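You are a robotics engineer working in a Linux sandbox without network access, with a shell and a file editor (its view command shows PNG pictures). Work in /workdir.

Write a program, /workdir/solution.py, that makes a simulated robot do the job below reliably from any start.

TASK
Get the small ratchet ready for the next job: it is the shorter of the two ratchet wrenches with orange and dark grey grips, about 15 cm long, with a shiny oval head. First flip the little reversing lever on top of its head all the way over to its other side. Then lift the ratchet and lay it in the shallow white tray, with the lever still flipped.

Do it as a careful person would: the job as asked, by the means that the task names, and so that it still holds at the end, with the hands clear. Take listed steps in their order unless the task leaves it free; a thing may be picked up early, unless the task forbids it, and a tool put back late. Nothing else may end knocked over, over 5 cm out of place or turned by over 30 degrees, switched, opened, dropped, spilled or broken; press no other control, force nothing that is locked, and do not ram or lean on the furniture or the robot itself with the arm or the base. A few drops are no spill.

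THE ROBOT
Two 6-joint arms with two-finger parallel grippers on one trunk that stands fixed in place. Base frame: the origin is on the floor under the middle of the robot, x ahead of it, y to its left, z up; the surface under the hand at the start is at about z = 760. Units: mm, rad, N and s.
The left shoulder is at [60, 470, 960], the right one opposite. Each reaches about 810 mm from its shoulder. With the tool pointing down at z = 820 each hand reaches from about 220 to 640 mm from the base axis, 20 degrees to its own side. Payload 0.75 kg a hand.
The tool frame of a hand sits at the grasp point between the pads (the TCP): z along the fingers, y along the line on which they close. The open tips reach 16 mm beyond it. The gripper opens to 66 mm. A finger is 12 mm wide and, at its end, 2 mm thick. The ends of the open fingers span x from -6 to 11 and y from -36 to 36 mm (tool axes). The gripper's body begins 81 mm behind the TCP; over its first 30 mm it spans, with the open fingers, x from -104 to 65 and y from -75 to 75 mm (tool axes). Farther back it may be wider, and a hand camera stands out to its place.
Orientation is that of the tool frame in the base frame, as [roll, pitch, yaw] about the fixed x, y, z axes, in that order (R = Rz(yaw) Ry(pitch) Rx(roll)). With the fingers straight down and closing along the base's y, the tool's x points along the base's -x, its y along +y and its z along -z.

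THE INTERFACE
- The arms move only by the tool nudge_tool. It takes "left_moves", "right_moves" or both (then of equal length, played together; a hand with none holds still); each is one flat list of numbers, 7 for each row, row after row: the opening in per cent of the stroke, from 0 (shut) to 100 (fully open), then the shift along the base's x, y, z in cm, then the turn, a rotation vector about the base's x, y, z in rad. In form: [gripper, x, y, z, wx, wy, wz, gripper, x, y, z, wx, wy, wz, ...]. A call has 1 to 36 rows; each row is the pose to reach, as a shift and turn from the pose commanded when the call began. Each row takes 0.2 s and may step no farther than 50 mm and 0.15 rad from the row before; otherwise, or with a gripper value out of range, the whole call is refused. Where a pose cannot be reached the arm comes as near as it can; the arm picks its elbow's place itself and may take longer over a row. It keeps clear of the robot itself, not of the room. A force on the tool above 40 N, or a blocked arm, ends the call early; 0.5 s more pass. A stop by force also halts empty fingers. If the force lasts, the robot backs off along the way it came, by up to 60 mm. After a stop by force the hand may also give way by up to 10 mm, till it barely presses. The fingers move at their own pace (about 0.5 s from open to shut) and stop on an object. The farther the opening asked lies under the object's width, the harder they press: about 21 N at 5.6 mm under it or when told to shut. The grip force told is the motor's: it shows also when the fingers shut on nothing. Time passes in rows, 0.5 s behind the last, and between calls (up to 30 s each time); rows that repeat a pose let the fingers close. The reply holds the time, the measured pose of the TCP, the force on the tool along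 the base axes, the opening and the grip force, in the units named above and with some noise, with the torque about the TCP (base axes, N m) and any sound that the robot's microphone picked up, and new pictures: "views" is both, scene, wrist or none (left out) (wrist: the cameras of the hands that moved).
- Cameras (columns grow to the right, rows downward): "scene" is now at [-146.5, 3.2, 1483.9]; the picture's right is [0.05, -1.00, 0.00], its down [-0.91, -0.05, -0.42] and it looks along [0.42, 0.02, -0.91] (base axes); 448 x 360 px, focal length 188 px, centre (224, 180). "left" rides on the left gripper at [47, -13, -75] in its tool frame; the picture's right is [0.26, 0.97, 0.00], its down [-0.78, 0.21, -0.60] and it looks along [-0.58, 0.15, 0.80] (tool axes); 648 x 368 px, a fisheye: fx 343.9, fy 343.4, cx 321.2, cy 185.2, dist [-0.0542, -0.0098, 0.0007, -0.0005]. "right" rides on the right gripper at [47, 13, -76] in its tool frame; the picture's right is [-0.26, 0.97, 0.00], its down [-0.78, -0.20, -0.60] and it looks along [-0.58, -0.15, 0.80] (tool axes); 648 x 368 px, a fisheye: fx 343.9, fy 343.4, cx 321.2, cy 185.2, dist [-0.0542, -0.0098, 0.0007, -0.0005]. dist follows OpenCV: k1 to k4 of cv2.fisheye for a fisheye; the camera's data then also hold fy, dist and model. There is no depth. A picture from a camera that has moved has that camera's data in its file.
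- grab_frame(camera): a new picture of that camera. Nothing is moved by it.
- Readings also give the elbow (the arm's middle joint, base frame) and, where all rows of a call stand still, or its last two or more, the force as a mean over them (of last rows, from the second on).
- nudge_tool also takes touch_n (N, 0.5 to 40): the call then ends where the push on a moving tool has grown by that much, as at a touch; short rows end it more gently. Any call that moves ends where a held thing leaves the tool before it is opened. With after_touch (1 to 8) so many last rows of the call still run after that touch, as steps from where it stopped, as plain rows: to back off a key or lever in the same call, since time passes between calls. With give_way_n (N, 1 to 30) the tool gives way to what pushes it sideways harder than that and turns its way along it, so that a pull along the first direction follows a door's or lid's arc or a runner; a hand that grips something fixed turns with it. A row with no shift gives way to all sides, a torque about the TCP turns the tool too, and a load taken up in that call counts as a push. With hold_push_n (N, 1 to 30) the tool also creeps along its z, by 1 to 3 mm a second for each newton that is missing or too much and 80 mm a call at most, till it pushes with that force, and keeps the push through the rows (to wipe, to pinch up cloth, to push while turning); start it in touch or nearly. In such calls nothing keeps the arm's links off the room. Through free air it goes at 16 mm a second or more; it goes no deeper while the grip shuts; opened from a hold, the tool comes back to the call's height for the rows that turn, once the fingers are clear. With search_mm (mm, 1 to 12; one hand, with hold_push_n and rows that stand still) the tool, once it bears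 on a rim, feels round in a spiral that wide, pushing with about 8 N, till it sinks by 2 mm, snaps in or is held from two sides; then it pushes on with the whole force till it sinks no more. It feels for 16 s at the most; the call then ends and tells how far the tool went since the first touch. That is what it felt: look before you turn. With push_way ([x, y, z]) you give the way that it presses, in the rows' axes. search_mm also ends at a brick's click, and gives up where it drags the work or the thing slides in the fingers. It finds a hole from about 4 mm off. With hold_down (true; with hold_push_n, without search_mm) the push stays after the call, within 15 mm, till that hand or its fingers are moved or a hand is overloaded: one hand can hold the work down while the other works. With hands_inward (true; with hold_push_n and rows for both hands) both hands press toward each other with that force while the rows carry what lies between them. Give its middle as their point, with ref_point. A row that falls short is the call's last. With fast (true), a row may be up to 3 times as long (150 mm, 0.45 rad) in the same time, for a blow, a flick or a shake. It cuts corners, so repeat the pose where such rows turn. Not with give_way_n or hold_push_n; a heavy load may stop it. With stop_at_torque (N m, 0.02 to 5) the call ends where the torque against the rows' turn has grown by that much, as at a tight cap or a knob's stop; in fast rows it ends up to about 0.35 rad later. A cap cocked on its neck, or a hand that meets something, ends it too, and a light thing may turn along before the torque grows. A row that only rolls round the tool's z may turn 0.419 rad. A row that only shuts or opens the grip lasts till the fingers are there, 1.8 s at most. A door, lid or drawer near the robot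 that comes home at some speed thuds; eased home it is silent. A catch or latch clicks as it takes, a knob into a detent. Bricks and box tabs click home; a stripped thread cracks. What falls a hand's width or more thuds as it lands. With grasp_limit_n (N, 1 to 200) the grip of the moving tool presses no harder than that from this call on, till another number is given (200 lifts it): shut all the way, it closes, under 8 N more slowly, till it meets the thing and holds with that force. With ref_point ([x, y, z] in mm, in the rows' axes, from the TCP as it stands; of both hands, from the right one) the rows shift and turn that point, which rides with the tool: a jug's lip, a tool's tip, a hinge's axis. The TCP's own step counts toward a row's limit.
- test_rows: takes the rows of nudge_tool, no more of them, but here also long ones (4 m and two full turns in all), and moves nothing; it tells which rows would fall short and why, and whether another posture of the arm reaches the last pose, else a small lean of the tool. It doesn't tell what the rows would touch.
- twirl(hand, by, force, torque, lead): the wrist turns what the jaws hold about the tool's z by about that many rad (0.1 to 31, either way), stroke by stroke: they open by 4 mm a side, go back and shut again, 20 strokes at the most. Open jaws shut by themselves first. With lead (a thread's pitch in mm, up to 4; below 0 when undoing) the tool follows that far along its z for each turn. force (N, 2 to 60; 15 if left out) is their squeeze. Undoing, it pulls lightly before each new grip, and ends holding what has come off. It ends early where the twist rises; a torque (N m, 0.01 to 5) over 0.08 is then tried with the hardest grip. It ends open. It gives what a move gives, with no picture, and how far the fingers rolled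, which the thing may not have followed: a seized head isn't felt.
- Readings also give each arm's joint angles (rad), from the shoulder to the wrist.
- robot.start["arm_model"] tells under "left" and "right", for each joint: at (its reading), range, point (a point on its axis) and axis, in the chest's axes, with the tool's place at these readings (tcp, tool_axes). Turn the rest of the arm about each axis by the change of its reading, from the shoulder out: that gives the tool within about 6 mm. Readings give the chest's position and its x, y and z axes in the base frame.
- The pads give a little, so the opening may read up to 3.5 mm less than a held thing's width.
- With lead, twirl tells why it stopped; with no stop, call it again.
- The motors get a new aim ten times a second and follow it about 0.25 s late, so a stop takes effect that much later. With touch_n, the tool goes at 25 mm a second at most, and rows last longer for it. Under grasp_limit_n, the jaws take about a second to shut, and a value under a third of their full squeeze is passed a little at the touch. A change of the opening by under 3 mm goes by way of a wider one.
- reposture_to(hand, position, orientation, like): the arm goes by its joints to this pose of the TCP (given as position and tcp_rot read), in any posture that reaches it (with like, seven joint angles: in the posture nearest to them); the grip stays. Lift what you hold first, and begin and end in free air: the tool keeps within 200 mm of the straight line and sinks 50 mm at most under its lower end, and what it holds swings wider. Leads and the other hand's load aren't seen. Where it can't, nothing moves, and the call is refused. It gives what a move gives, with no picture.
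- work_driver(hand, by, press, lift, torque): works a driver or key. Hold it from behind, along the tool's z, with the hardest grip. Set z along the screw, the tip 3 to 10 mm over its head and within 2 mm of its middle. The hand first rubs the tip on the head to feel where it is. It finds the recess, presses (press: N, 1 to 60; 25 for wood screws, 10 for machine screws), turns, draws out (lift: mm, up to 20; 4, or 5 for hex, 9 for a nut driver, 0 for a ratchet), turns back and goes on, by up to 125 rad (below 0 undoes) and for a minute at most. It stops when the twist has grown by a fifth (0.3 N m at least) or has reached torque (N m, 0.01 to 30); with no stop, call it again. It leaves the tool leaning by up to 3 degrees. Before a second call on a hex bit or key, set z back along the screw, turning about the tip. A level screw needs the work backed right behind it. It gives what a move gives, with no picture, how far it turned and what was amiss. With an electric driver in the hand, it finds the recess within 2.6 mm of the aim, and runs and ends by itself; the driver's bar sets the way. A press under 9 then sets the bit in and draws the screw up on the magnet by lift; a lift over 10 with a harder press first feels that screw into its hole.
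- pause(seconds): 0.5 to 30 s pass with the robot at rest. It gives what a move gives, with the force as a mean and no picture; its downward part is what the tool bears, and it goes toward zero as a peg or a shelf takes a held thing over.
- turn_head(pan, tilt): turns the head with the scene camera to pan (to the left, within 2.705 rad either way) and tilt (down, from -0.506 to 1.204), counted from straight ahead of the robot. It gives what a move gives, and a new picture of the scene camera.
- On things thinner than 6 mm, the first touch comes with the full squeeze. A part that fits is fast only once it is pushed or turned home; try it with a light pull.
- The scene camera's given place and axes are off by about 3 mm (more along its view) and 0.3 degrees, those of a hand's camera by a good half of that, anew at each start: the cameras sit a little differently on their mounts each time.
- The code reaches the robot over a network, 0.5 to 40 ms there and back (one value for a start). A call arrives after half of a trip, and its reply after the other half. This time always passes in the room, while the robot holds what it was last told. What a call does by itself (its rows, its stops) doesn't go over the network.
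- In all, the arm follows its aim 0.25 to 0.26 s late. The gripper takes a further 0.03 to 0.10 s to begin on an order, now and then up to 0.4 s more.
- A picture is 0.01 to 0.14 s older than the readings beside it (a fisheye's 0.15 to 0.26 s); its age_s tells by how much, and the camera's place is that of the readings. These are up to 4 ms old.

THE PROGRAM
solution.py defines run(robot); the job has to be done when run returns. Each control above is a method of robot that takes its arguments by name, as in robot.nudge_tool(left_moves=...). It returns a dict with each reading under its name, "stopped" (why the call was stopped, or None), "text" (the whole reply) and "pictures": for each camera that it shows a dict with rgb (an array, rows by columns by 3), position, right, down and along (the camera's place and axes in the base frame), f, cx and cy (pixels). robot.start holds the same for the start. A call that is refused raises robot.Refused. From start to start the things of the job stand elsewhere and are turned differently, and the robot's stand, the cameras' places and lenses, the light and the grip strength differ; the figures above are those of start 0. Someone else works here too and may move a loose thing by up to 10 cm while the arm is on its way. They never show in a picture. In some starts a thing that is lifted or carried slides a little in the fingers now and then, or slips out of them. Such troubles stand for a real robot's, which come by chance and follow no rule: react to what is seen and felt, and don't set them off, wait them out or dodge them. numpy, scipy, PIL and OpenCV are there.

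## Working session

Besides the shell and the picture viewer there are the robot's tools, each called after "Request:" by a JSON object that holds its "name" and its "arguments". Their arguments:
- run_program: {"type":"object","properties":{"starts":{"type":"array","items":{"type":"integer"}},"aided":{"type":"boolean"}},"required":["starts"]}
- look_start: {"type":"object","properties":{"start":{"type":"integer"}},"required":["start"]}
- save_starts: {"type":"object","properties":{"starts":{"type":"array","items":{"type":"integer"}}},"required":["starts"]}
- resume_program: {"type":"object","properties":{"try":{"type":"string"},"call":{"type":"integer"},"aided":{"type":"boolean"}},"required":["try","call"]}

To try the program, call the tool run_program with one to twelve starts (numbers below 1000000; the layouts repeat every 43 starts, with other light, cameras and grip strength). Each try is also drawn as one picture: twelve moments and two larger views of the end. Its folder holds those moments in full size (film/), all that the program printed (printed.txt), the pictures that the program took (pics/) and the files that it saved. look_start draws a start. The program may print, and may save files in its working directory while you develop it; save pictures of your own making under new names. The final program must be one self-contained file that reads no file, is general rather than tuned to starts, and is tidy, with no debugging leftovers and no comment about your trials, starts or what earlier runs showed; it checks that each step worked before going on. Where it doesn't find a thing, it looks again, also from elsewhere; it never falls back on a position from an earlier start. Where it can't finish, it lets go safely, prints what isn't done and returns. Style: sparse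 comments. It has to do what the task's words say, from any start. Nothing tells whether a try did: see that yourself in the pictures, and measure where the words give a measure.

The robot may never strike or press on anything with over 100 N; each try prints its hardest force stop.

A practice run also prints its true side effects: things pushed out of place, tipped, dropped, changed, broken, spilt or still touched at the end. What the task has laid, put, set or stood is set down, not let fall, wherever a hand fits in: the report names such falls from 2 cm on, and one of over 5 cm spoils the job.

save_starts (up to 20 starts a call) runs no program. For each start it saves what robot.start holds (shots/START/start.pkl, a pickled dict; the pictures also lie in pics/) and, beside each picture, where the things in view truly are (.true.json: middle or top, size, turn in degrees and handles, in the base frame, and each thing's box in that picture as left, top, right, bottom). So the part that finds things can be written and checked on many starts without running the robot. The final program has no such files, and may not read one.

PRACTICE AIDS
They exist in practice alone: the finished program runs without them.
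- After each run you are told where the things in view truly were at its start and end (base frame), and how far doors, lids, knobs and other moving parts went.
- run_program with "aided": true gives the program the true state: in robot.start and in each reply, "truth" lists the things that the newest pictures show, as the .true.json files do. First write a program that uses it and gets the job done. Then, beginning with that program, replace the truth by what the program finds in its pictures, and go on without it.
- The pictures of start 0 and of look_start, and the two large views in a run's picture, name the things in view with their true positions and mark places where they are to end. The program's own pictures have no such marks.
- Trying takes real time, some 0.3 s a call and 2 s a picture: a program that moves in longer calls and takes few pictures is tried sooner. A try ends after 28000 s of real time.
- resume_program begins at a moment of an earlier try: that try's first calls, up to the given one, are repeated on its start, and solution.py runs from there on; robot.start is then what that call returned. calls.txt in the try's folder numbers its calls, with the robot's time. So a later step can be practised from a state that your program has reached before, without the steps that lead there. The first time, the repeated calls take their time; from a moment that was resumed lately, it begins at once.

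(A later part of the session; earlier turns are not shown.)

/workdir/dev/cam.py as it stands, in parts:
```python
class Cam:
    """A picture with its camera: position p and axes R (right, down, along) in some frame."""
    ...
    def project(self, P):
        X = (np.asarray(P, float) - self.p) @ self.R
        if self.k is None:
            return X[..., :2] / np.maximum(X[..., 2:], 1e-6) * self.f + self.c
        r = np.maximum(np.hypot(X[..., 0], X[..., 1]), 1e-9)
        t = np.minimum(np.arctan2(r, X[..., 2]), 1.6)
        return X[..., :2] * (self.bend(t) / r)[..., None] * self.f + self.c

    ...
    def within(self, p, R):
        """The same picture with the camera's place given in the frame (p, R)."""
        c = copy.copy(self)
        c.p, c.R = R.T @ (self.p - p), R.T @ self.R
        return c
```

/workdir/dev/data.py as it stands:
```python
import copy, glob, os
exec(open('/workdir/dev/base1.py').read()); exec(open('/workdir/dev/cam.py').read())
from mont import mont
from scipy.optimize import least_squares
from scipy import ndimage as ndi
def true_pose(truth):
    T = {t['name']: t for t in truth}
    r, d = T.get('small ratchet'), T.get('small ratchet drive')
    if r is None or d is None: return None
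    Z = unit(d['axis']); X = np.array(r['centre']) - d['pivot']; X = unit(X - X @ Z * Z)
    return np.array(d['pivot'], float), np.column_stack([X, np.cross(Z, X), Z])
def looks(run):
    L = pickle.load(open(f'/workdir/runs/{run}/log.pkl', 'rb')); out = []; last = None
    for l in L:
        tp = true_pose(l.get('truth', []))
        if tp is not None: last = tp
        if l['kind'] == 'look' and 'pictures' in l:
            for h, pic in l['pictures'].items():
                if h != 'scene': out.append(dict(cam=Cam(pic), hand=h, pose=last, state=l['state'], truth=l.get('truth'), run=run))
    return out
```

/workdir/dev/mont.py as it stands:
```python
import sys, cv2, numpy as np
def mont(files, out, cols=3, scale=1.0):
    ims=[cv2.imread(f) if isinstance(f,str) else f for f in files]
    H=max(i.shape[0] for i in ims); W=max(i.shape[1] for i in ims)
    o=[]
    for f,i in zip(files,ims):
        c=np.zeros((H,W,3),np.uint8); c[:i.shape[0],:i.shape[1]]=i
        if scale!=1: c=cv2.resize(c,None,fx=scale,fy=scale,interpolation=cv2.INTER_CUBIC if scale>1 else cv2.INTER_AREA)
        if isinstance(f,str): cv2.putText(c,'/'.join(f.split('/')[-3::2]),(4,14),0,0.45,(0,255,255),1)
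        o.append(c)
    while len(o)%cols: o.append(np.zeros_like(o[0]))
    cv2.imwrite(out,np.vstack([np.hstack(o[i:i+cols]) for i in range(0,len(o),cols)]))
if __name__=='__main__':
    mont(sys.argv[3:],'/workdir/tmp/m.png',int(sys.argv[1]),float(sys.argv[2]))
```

View /workdir/tmp/m.png

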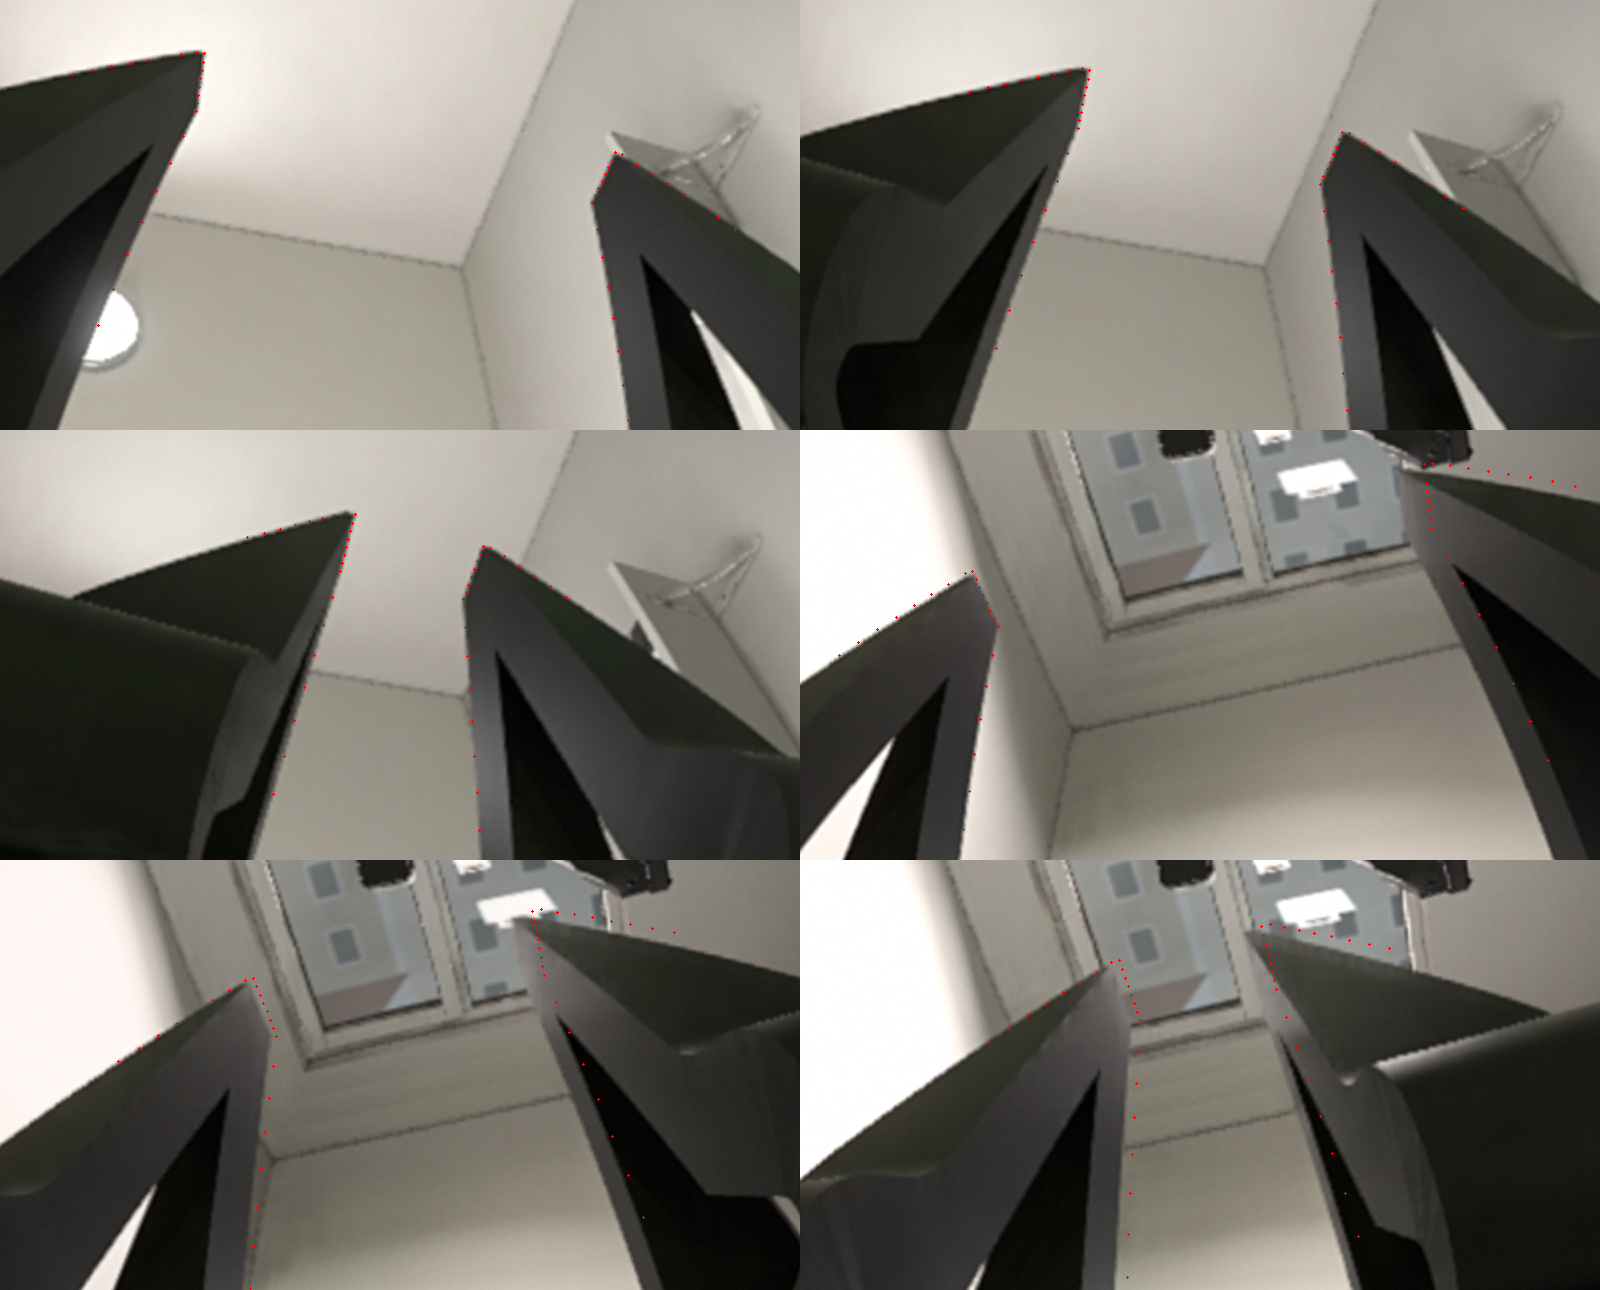

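```bash
cd /workdir/dev; cat > fing.py <<'EOF'
FINGER_EDGES = np.array([[[8.5, 0.1, 16], [-1.5, 0.1, 16]],
                         [[-1.5, 0.1, 16], [-14.3, 3.6, -20]],
                         [[8.5, 1.3, 16], [10.8, 9.4, 1.3]]])


def sample(img, uv):
    return ndi.map_coordinates(img, [uv[..., 1], uv[..., 0]], order=1, mode='nearest')


def grid(*axes):
    return np.stack(np.meshgrid(*axes, indexing='ij'), -1).reshape(-1, len(axes))


def finger_edge_score(cam, width, shifts, blur):
    """How well the fingers' outline fits the picture, for each shift of the camera on its mount."""
    g = np.sqrt(cv2.GaussianBlur(cam.rgb.astype('f4').mean(2), (0, 0), blur) + 5)
    gy, gx = np.gradient(g)
    t = np.linspace(0.15, 0.85, 10)[:, None]
    total, count = 0, 0
    for side in (-1, 1):
        for k, (a, b) in enumerate(FINGER_EDGES):
            if k < 2 and width / 2 - side * cam.p[1] < 6:
                continue
            P = (a + t * (b - a) + [0, width / 2, 0]) * [1, side, 1]
            uv = cam.project(P)
            n = np.gradient(uv, axis=0)[:, ::-1] * [1, -1]
            n /= np.linalg.norm(n, axis=1)[:, None]
            n *= np.sign(((uv - cam.project([3, side * (width / 2 + 3), 5])) * n).sum())
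            J = np.array([cam.project(P - e) - uv for e in np.eye(3)])
            U = uv + np.tensordot(shifts, J, 1)
            slope = (sample(gx, U) * n[:, 0] + sample(gy, U) * n[:, 1]) * blur
            total = total + np.log1p(np.maximum(slope, 0) / 0.15).sum(1)
            count += len(P)
    return total / count


def mount_shift(views):
    """Where the camera truly sits, from views (camera in the tool frame, opening) of the own fingers."""
    best = np.zeros(3)
    along = views[0][0].R
    for reach, step, blur in ((6, 0.5, 1.5), (1, 0.125, 0.8)):
        s = np.arange(-reach, reach + 0.01, step)
        shifts = best + grid(s, s, s * 1.5) @ along.T
        score = np.mean([finger_edge_score(c, w, shifts, blur) for c, w in views], 0)
        best = shifts[np.argmax(score - 0.001 * (shifts ** 2).sum(1))]
    return best, score.max()
EOF
cat > f3.py <<'EOF'
exec(open('data.py').read()); exec(open('fing.py').read())
import time
def tool(s,h): return np.array(s[h+'_position']),Rot.from_euler('xyz',s[h+'_tcp_rot']).as_matrix()
for l in looks('010_start8'):
    h=l['hand']; w=l['state'][h+'_gripper_width']; w=min([66,39.6,36.3,19.8,9.9,0],key=lambda x:abs(x-w))
    if w<12: continue
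    c=l['cam'].within(*tool(l['state'],h)); d,sc=mount_shift([(c,w)]); print(h,w,c.p+d,d,'%.2f'%sc)
A={'left':[],'right':[]}
for i in range(0,46,2):
    s=pickle.load(open(f'../shots/{i}/start.pkl','rb'))
    for h in A:
        c=Cam(s['pictures'][h]).within(*tool(s,h)); d,sc=mount_shift([(c,66)]); A[h].append(np.r_[c.p,c.p+d,d@c.R,sc])
for h in A:
    a=np.array(A[h]); print(a); print(h,a.mean(0),a.std(0))
EOF
time python3 f3.py
```

```text
left 66 [ 49.38 -14.72 -77.66] [ 1.1  -2.74 -1.96] 2.40
left 39.6 [ 48.98 -14.59 -76.73] [ 0.87 -2.56 -0.76] 2.32
left 19.8 [ 49.01 -14.53 -76.75] [ 0.67 -2.5  -0.68] 2.23
left 66 [ 49.43 -14.84 -77.85] [ 0.88 -2.82 -2.11] 2.37
right 66 [ 47.1   12.97 -76.05] [-0.52  1.15  0.08] 1.91
right 39.6 [ 46.84  12.56 -75.33] [-0.83  0.95  0.75] 1.49
right 19.8 [ 46.2   12.48 -73.49] [-1.29  0.69  2.48] 1.40
right 66 [ 47.27  12.96 -76.36] [-0.48  1.42 -0.07] 1.94
right 66 [ 48.07  12.68 -75.46] [1.71 0.84 0.22] 1.49
right 66 [ 47.25  12.82 -76.19] [ 1.07  0.67 -1.2 ] 1.98
right 66 [ 48.76  12.18 -79.69] [ 2.43 -1.42 -4.13] 1.48
right 66 [ 48.5   12.85 -74.07] [ 1.82 -0.29  1.72] 1.14
right 66 [ 47.31  12.99 -76.17] [-0.16  1.25 -1.27] 2.19
right 66 [ 47.19  13.04 -76.32] [-0.46  1.56 -1.2 ] 2.20
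right 66 [ 47.19  13.01 -76.2 ] [ 0.04  1.69 -1.05] 2.08
right 66 [ 47.57  12.85 -77.47] [ 0.2   1.35 -2.4 ] 1.12
right 66 [ 50.03  11.7  -82.73] [ 2.44  0.14 -7.81] 0.85
right 36.3 [ 43.35  11.08 -74.65] [-4.17 -0.59  0.39] 0.55
[[ 47.26 -12.39 -74.04  47.34 -12.54 -80.49  -0.13   3.75  -5.25   1.44]
 [ 47.35 -11.99 -74.16  46.33 -12.75 -74.98  -1.     1.12  -0.19   1.9 ]
 [ 47.23 -12.28 -74.71  43.99  -8.45 -69.82   2.88   0.38   6.37   1.62]
 [ 47.7  -12.69 -74.41  45.4  -10.78 -70.35   1.25  -0.25   4.87   1.49]
 [ 46.95 -11.94 -74.14  49.42 -14.79 -77.9   -2.12  -0.25  -4.87   1.97]
 [ 46.6  -12.94 -74.19  46.78 -10.91 -71.41   2.    -1.38   2.44   1.54]
 [ 46.8  -12.79 -74.31  46.32 -10.33 -75.36   2.25   1.5   -0.19   1.67]
 [ 47.5  -12.79 -74.07  47.24 -14.79 -75.04  -2.     0.38  -0.94   1.91]
 [ 46.74 -12.69 -74.55  47.81 -13.49 -76.43  -0.5    0.13  -2.25   2.03]
 [ 47.38 -12.73 -74.39  46.91  -8.86 -70.79   3.63  -1.     3.75   1.61]
 [ 47.37 -12.6  -74.35  46.96 -12.24 -75.17   0.25   0.88  -0.38   1.97]
 [ 46.72 -12.38 -74.22  43.53  -8.56 -68.36   2.88  -0.25   7.13   1.63]
 [ 46.8  -12.53 -74.58  47.11 -11.45 -75.04   1.12   0.25  -0.37   1.63]
 [ 46.7  -12.49 -74.11  45.11  -8.97 -71.25   3.     0.25   3.75   1.59]
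 [ 47.02 -12.38 -74.38  47.49 -12.25 -74.53   0.25  -0.25  -0.37   1.59]
 [ 47.58 -12.09 -74.46  48.21 -12.13 -78.66   0.12   2.    -3.75   1.57]
 [ 47.6  -12.29 -74.6   47.7  -13.86 -78.21  -1.5    1.75  -3.19   2.  ]
 [ 47.25 -12.29 -74.41  44.23 -11.48 -72.53   0.     1.37   3.37   1.62]
 [ 46.85 -12.03 -74.39  44.06 -11.68 -72.72  -0.38   1.25   3.     1.62]
 [ 47.82 -12.44 -73.94  48.01 -13.39 -76.19  -0.87   1.    -2.06   2.07]
 [ 47.11 -12.89 -74.59  44.64  -8.09 -68.86   4.    -0.5    6.75   1.62]
 [ 46.65 -12.73 -74.8   47.33 -12.91 -76.15   0.     0.25  -1.5    1.95]
 [ 46.75 -12.29 -74.22  46.91 -10.91 -70.39   1.37  -2.12   3.19   1.67]]
left [ 47.12 -12.46 -74.35  46.47 -11.55 -73.94   0.72   0.45   0.84   1.73] [0.36 0.28 0.22 1.53 1.94 3.29 1.74 1.21 3.6  0.19]
[[ 47.13  13.38 -74.92  47.64  11.45 -77.02  -2.     1.25  -1.69   2.05]
 [ 46.18  12.92 -75.21  46.68  12.4  -75.89  -0.62   0.12  -0.75   2.13]
 [ 46.96  12.88 -75.12  46.36  12.2  -76.62  -0.5    1.5   -0.75   2.22]
 [ 47.31  13.23 -75.29  46.22  13.33 -73.71   0.37  -0.13   1.88   2.05]
 [ 46.18  12.03 -75.01  47.1   12.79 -75.84   0.5   -0.38  -1.31   2.02]
 [ 47.16  11.28 -74.99  43.61  11.64 -74.89   1.25   2.62   2.06   1.51]
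 [ 47.88  11.43 -74.97  48.03  13.14 -79.93   1.62   2.5   -4.31   2.19]
 [ 47.86  13.04 -74.71  47.15  12.07 -76.59  -0.75   1.87  -0.94   2.04]
 [ 47.11  11.98 -75.3   46.89  11.4  -76.5   -0.5    1.    -0.75   1.9 ]
 [ 47.61  13.03 -75.28  47.14  11.35 -76.4   -1.5    1.37  -0.37   2.19]
 [ 47.7   13.51 -75.13  47.4   12.78 -78.05  -0.62   2.12  -2.06   1.61]
 [ 46.38  11.84 -75.07  44.65  11.38 -74.77  -0.     1.25   1.31   2.03]
 [ 46.88  11.93 -74.99  46.87  13.86 -76.26   1.87   0.38  -1.31   2.28]
 [ 47.01  11.63 -75.08  46.46  11.22 -72.97  -0.25  -0.75   2.06   2.15]
 [ 46.72  11.65 -74.77  47.59  13.95 -78.14   2.     0.88  -3.56   2.04]
 [ 46.65  13.08 -75.03  45.4   14.04 -74.57   1.25   0.5    0.94   1.82]
 [ 47.34  13.3  -75.15  47.68  14.42 -77.03   1.     0.63  -1.88   1.86]
 [ 46.52  12.93 -74.92  44.83  11.7  -75.66  -0.75   2.     0.56   1.66]
 [ 46.41  12.33 -75.19  47.64  13.82 -75.42   1.12  -1.12  -1.12   1.95]
 [ 47.25  13.33 -75.    46.63  13.03 -73.87  -0.12  -0.12   1.31   1.91]
 [ 47.99  12.37 -75.31  46.7   11.26 -74.1   -0.75   0.5    1.87   1.47]
 [ 47.21  11.63 -75.27  47.06  11.72 -77.     0.13   1.12  -1.31   2.09]
 [ 46.35  12.03 -74.88  44.6   12.86 -74.34   1.25   0.87   1.31   2.27]]
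right [ 47.03  12.47 -75.07  46.54  12.51 -75.89   0.17   0.87  -0.38   1.98] [0.54 0.7  0.17 1.14 1.02 1.6  1.07 0.98 1.74 0.23]
real	0m6.476s
user	0m6.054s
sys	0m0.429s
```

```bash
cd /workdir/dev; cat > h1.py <<'EOF'
exec(open('data.py').read())
ims=[]
for run in ('011_start8','009_start1','006_start1'):
  for l in looks(run):
    im=l['cam'].rgb; hsv=cv2.cvtColor(im,cv2.COLOR_RGB2HSV)
    m=((hsv[...,0]>=5)&(hsv[...,0]<20)&(hsv[...,1]>170)&(hsv[...,2]>120)).astype('u1')
    n,lab,st,ce=cv2.connectedComponentsWithStats(m)
    if n<2: continue
    i=1+st[1:,4].argmax()
    if st[i,4]<900: continue
    x,y=ce[i].astype(int); pad=cv2.copyMakeBorder(im,100,100,100,100,0)
    c=pad[y+10:y+190,x+10:x+190,::-1]; ims.append((255*(c/255.)**.7).astype('u1'))
print(len(ims)); mont(ims[:28],'../tmp/m.png',7,1.5)
EOF
python3 h1.py
```

```text
17
```

View /workdir/tmp/m.png

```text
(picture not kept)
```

```bash
cd /workdir/dev; cat > h2.py <<'EOF'
exec(open('data.py').read())
ims=[]
for i in range(46):
    s=pickle.load(open(f'../shots/{i}/start.pkl','rb'))
    for h in ('scene','left','right'):
        T=json.load(open(f'../shots/{i}/pics/000_{h}.true.json'))['things']
        t=[x for x in T if x['name']=='small ratchet' and 'box' in x]
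        if not t: continue
        l,tp,r,b=t[0]['box']; im=s['pictures'][h]['rgb'][:,:,:3]
        c=im[max(tp,0):b+1,max(l,0):r+1].reshape(-1,3).astype(float)
        o=np.minimum(c[:,0]-c[:,1],2*(c[:,1]-c[:,2])); k=np.argsort(-o)[:8 if h=='scene' else 40]
        m=np.median(c[k],0); print(i,h,m,'hue %.2f sat %.2f'%((m[1]-m[2])/(m[0]-m[2]+1e-3),(m[0]-m[2])/m[0]),end=' | ' if h!='right' else '\n')
        x,y=(l+r)//2,(tp+b)//2; R=25 if h=='scene' else 60
        pad=cv2.copyMakeBorder(im,100,100,100,100,0); cr=cv2.resize(pad[y+100-R:y+100+R,x+100-R:x+100+R,::-1],(150,150),interpolation=cv2.INTER_CUBIC)
        cv2.putText(cr,f'{i}{h[0]}',(2,12),0,.45,(255,255,0)); ims.append(cr)
print(len(ims)); mont(ims[:108],'../tmp/m.png',12)
EOF
python3 h2.py
```

```text
0 scene [197. 125.  84.] hue 0.36 sat 0.57 | 0 left [244. 114.  40.] hue 0.36 sat 0.84 | Traceback (most recent call last):
  File "/workdir/dev/h2.py", line 14, in <module>
    pad=cv2.copyMakeBorder(im,100,100,100,100,0); cr=cv2.resize(pad[y+100-R:y+100+R,x+100-R:x+100+R,::-1],(150,150),interpolation=cv2.INTER_CUBIC)
                                                     ~~~~~~~~~~^^^^^^^^^^^^^^^^^^^^^^^^^^^^^^^^^^^^^^^^^^^^^^^^^^^^^^^^^^^^^^^^^^^^^^^^^^^^^^^^^^^
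cv2.error: OpenCV(4.12.0) /io/opencv/modules/imgproc/src/resize.cpp:4208: error: (-215:Assertion failed) !ssize.empty() in function 'resize'
```

View /workdir/tmp/m.png

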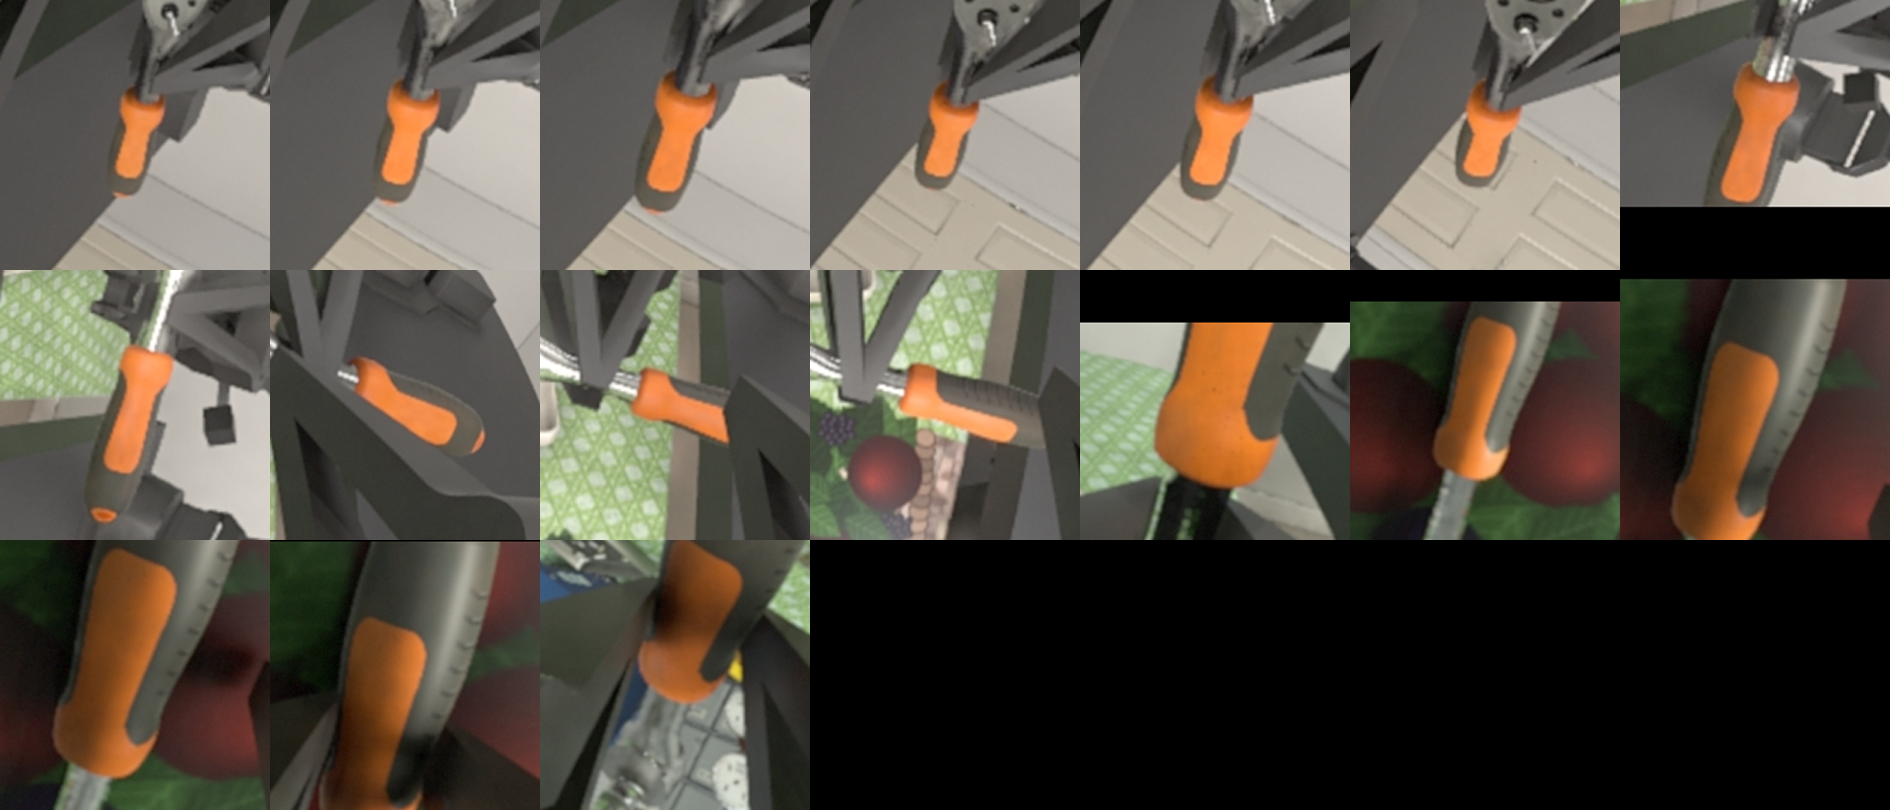

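```bash
cd /workdir/dev; sed -i 's|x,y=(l+r)//2,(tp+b)//2;|x,y=np.clip((l+r)//2,0,im.shape[1]),np.clip((tp+b)//2,0,im.shape[0]);|' h2.py; python3 h2.py 2>&1 | grep -v Warn | cut -c1-200
```

```text
  m=np.median(c[k],0); print(i,h,m,'hue %.2f sat %.2f'%((m[1]-m[2])/(m[0]-m[2]+1e-3),(m[0]-m[2])/m[0]),end=' | ' if h!='right' else '\n')
0 scene [197. 125.  84.] hue 0.36 sat 0.57 | 0 left [244. 114.  40.] hue 0.36 sat 0.84 | 0 right [36. 37. 33.] hue 1.33 sat 0.08
1 scene [161.   84.5  43. ] hue 0.35 sat 0.73 | 1 left [29. 21. 17.] hue 0.33 sat 0.41 | 1 right [197.   96.5  44.5] hue 0.34 sat 0.77
2 scene [215.  131.5  81. ] hue 0.38 sat 0.62 | 2 left [31.  31.5 32. ] hue 0.50 sat -0.03 | 2 right [34. 34. 33.] hue 1.00 sat 0.03
3 scene [192.  122.   86.5] hue 0.34 sat 0.55 | 3 left [32.  19.5 15. ] hue 0.26 sat 0.53 | 3 right [211.5 125.5  82.5] hue 0.33 sat 0.61
4 scene [158.5 107.5  78.5] hue 0.36 sat 0.50 | 4 left [231. 112.  40.] hue 0.38 sat 0.83 | 4 right [202.  107.   53.5] hue 0.36 sat 0.74
5 scene [209.  107.   61.5] hue 0.31 sat 0.71 | 5 left [253.  114.5  43. ] hue 0.34 sat 0.83 | 5 right [242.  130.   73.5] hue 0.34 sat 0.70
6 scene [208.  109.5  58.5] hue 0.34 sat 0.72 | 6 left [31.5 37.5 38.5] hue 0.14 sat -0.22 | 6 right [245.  230.5 204.5] hue 0.64 sat 0.17
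7 scene [233.5 123.5  73.5] hue 0.31 sat 0.69 | 7 left [136.5  64.   24. ] hue 0.36 sat 0.82 | 7 right [36. 27. 23.] hue 0.31 sat 0.36
8 scene [223.  152.5 104.5] hue 0.41 sat 0.53 | 8 left [56. 41. 28.] hue 0.46 sat 0.50 | 9 scene [168.5  93.   59. ] hue 0.31 sat 0.65 | 9 left [243.5 220.  204. ] hue 0.41 sat 0.16 | 9 right [107.5  
10 scene [154.5  80.5  43.5] hue 0.33 sat 0.72 | 10 left [207.   93.   33.5] hue 0.34 sat 0.84 | 10 right [126.   70.5  46. ] hue 0.31 sat 0.63
11 scene [152.5  95.   59.5] hue 0.38 sat 0.61 | 11 left [202.5 102.   39.5] hue 0.38 sat 0.80 | 11 right [193.   95.5  44. ] hue 0.35 sat 0.77
12 scene [196.5 128.   89.5] hue 0.36 sat 0.54 | 12 left [202.  92.  28.] hue 0.37 sat 0.86 | 12 right [32.  32.5 32. ] hue 500.00 sat 0.00
13 scene [199.  120.   76.5] hue 0.36 sat 0.62 | 13 left [249.  116.   38.5] hue 0.37 sat 0.85 | 13 right [179.  177.  170.5] hue 0.76 sat 0.05
14 scene [204.  103.5  54.5] hue 0.33 sat 0.73 | 14 left [253.  111.5  37. ] hue 0.34 sat 0.85 | 14 right [225.5 108.   46. ] hue 0.35 sat 0.80
15 scene [234.5 151.  102. ] hue 0.37 sat 0.57 | 15 left [254.  116.5  46. ] hue 0.34 sat 0.82 | 15 right [230.5 123.   69.5] hue 0.33 sat 0.70
16 scene [232.5 130.5  83.5] hue 0.32 sat 0.64 | 16 left [245.  116.   48.5] hue 0.34 sat 0.80 | 16 right [215.5 115.   62.5] hue 0.34 sat 0.71
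17 scene [240.5 140.5  86.5] hue 0.35 sat 0.64 | 17 left [254. 116.  41.] hue 0.35 sat 0.84 | 17 right [251. 126.  59.] hue 0.35 sat 0.76
18 scene [235.5 140.   84. ] hue 0.37 sat 0.64 | 18 left [230.  110.   45.5] hue 0.35 sat 0.80 | 18 right [221.  148.  109.5] hue 0.35 sat 0.50
19 scene [216.5 119.5  75. ] hue 0.31 sat 0.65 | 19 left [238.  116.5  52. ] hue 0.35 sat 0.78 | 19 right [238.5 108.   40. ] hue 0.34 sat 0.83
20 scene [245.  169.  112.5] hue 0.43 sat 0.54 | 20 left [78.5 26.  23. ] hue 0.05 sat 0.71 | 20 right [249.  128.   55.5] hue 0.37 sat 0.78
21 scene [241.5 169.  120.5] hue 0.40 sat 0.50 | 21 left [229. 122.  60.] hue 0.37 sat 0.74 | 21 right [224.5 142.5 106.5] hue 0.31 sat 0.53
22 scene [147.5 109.5  82.5] hue 0.42 sat 0.44 | 22 left [125.5  73.5  42.5] hue 0.37 sat 0.66 | 23 scene [192.  110.5  67.5] hue 0.35 sat 0.65 | 23 left [84.5 64.  46.5] hue 0.46 sat 0.45 | 23 right 
24 scene [131.5  84.5  61. ] hue 0.33 sat 0.54 | 24 left [210.  117.5  63. ] hue 0.37 sat 0.70 | 24 right [236. 124.  55.] hue 0.38 sat 0.77
25 scene [220. 151.  99.] hue 0.43 sat 0.55 | 25 left [248.  116.   45.5] hue 0.35 sat 0.82 | 25 right [226.  119.5  67. ] hue 0.33 sat 0.70
26 scene [238.5 144.   96. ] hue 0.34 sat 0.60 | 26 left [215.  110.5  51. ] hue 0.36 sat 0.76 | 26 right [234. 134.  81.] hue 0.35 sat 0.65
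27 scene [234.5 156.5  97.5] hue 0.43 sat 0.58 | 27 left [29. 39. 25.] hue 3.50 sat 0.14 | 27 right [238.  143.   79.5] hue 0.40 sat 0.67
28 scene [159.5  83.   43.5] hue 0.34 sat 0.73 | 28 left [207.   94.5  36. ] hue 0.34 sat 0.83 | 28 right [196.   83.5  39.5] hue 0.28 sat 0.80
29 scene [144.   80.5  53.5] hue 0.30 sat 0.63 | 29 left [112.   56.5  32.5] hue 0.30 sat 0.71 | 29 right [198.5  96.   44. ] hue 0.34 sat 0.78
30 scene [205.5 101.   48.5] hue 0.33 sat 0.76 | 30 left [153.5 150.5 141.5] hue 0.75 sat 0.08 | 30 right [77. 66. 59.] hue 0.39 sat 0.23
31 scene [169.  124.   94.5] hue 0.40 sat 0.44 | 31 left [193.5 108.   59. ] hue 0.36 sat 0.70 | 31 right [102.5  88.   76. ] hue 0.45 sat 0.26
32 scene [189.5  96.   43.5] hue 0.36 sat 0.77 | 32 left [246.5 116.   43. ] hue 0.36 sat 0.83 | 32 right [252. 250. 242.] hue 0.80 sat 0.04
33 scene [198.5 113.   71.5] hue 0.33 sat 0.64 | 33 left [252. 123.  47.] hue 0.37 sat 0.81 | 33 right [246.5 145.5  95. ] hue 0.33 sat 0.61
34 scene [172.   98.   65.5] hue 0.31 sat 0.62 | 34 left [60.5 40.5 28.5] hue 0.37 sat 0.53 | 34 right [230.5 120.   68.5] hue 0.32 sat 0.70
35 scene [229.  121.5  60.5] hue 0.36 sat 0.74 | 35 left [136. 129. 111.] hue 0.72 sat 0.18 | 35 right [45.5 31.  24. ] hue 0.33 sat 0.47
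36 scene [150.5  91.5  47.5] hue 0.43 sat 0.68 | 36 left [252.5 114.   37. ] hue 0.36 sat 0.85 | 36 right [117.   59.5  29. ] hue 0.35 sat 0.75
37 scene [175.5  91.   46. ] hue 0.35 sat 0.74 | 37 left [216.5 100.   39. ] hue 0.34 sat 0.82 | 37 right [251.5 124.   66.5] hue 0.31 sat 0.74
38 scene [150.  85.  47.] hue 0.37 sat 0.69 | 38 left [220.   99.5  34. ] hue 0.35 sat 0.85 | 38 right [242.5 120.   58.5] hue 0.33 sat 0.76
39 scene [219. 131.  74.] hue 0.39 sat 0.66 | 39 left [243.  114.5  42.5] hue 0.36 sat 0.83 | 39 right [236.5 119.   54. ] hue 0.36 sat 0.77
40 scene [216.  120.5  69. ] hue 0.35 sat 0.68 | 40 left [243.5 112.   40.5] hue 0.35 sat 0.83 | 40 right [234.5 114.5  51.5] hue 0.34 sat 0.78
41 scene [185.5 109.5  66. ] hue 0.36 sat 0.64 | 41 left [249.  118.   50.5] hue 0.34 sat 0.80 | 41 right [196.5  89.5  40. ] hue 0.32 sat 0.80
42 scene [170.5 101.   66. ] hue 0.33 sat 0.61 | 42 left [35.  24.5 21. ] hue 0.25 sat 0.40 | 42 right [87.5 37.  33. ] hue 0.07 sat 0.62
43 scene [226.5 133.5  83.5] hue 0.35 sat 0.63 | 43 left [37. 29. 26.] hue 0.27 sat 0.30 | 43 right [82.  72.  64.5] hue 0.43 sat 0.21
44 scene [189. 102.  55.] hue 0.35 sat 0.71 | 44 left [200.   96.   39.5] hue 0.35 sat 0.80 | 44 right [232. 110.  52.] hue 0.32 sat 0.78
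45 scene [203.  119.5  70.5] hue 0.37 sat 0.65 | 45 left [223.5 213.5 183. ] hue 0.75 sat 0.18 | 45 right [37.5 36.5 34. ] hue 0.71 sat 0.09
136
```

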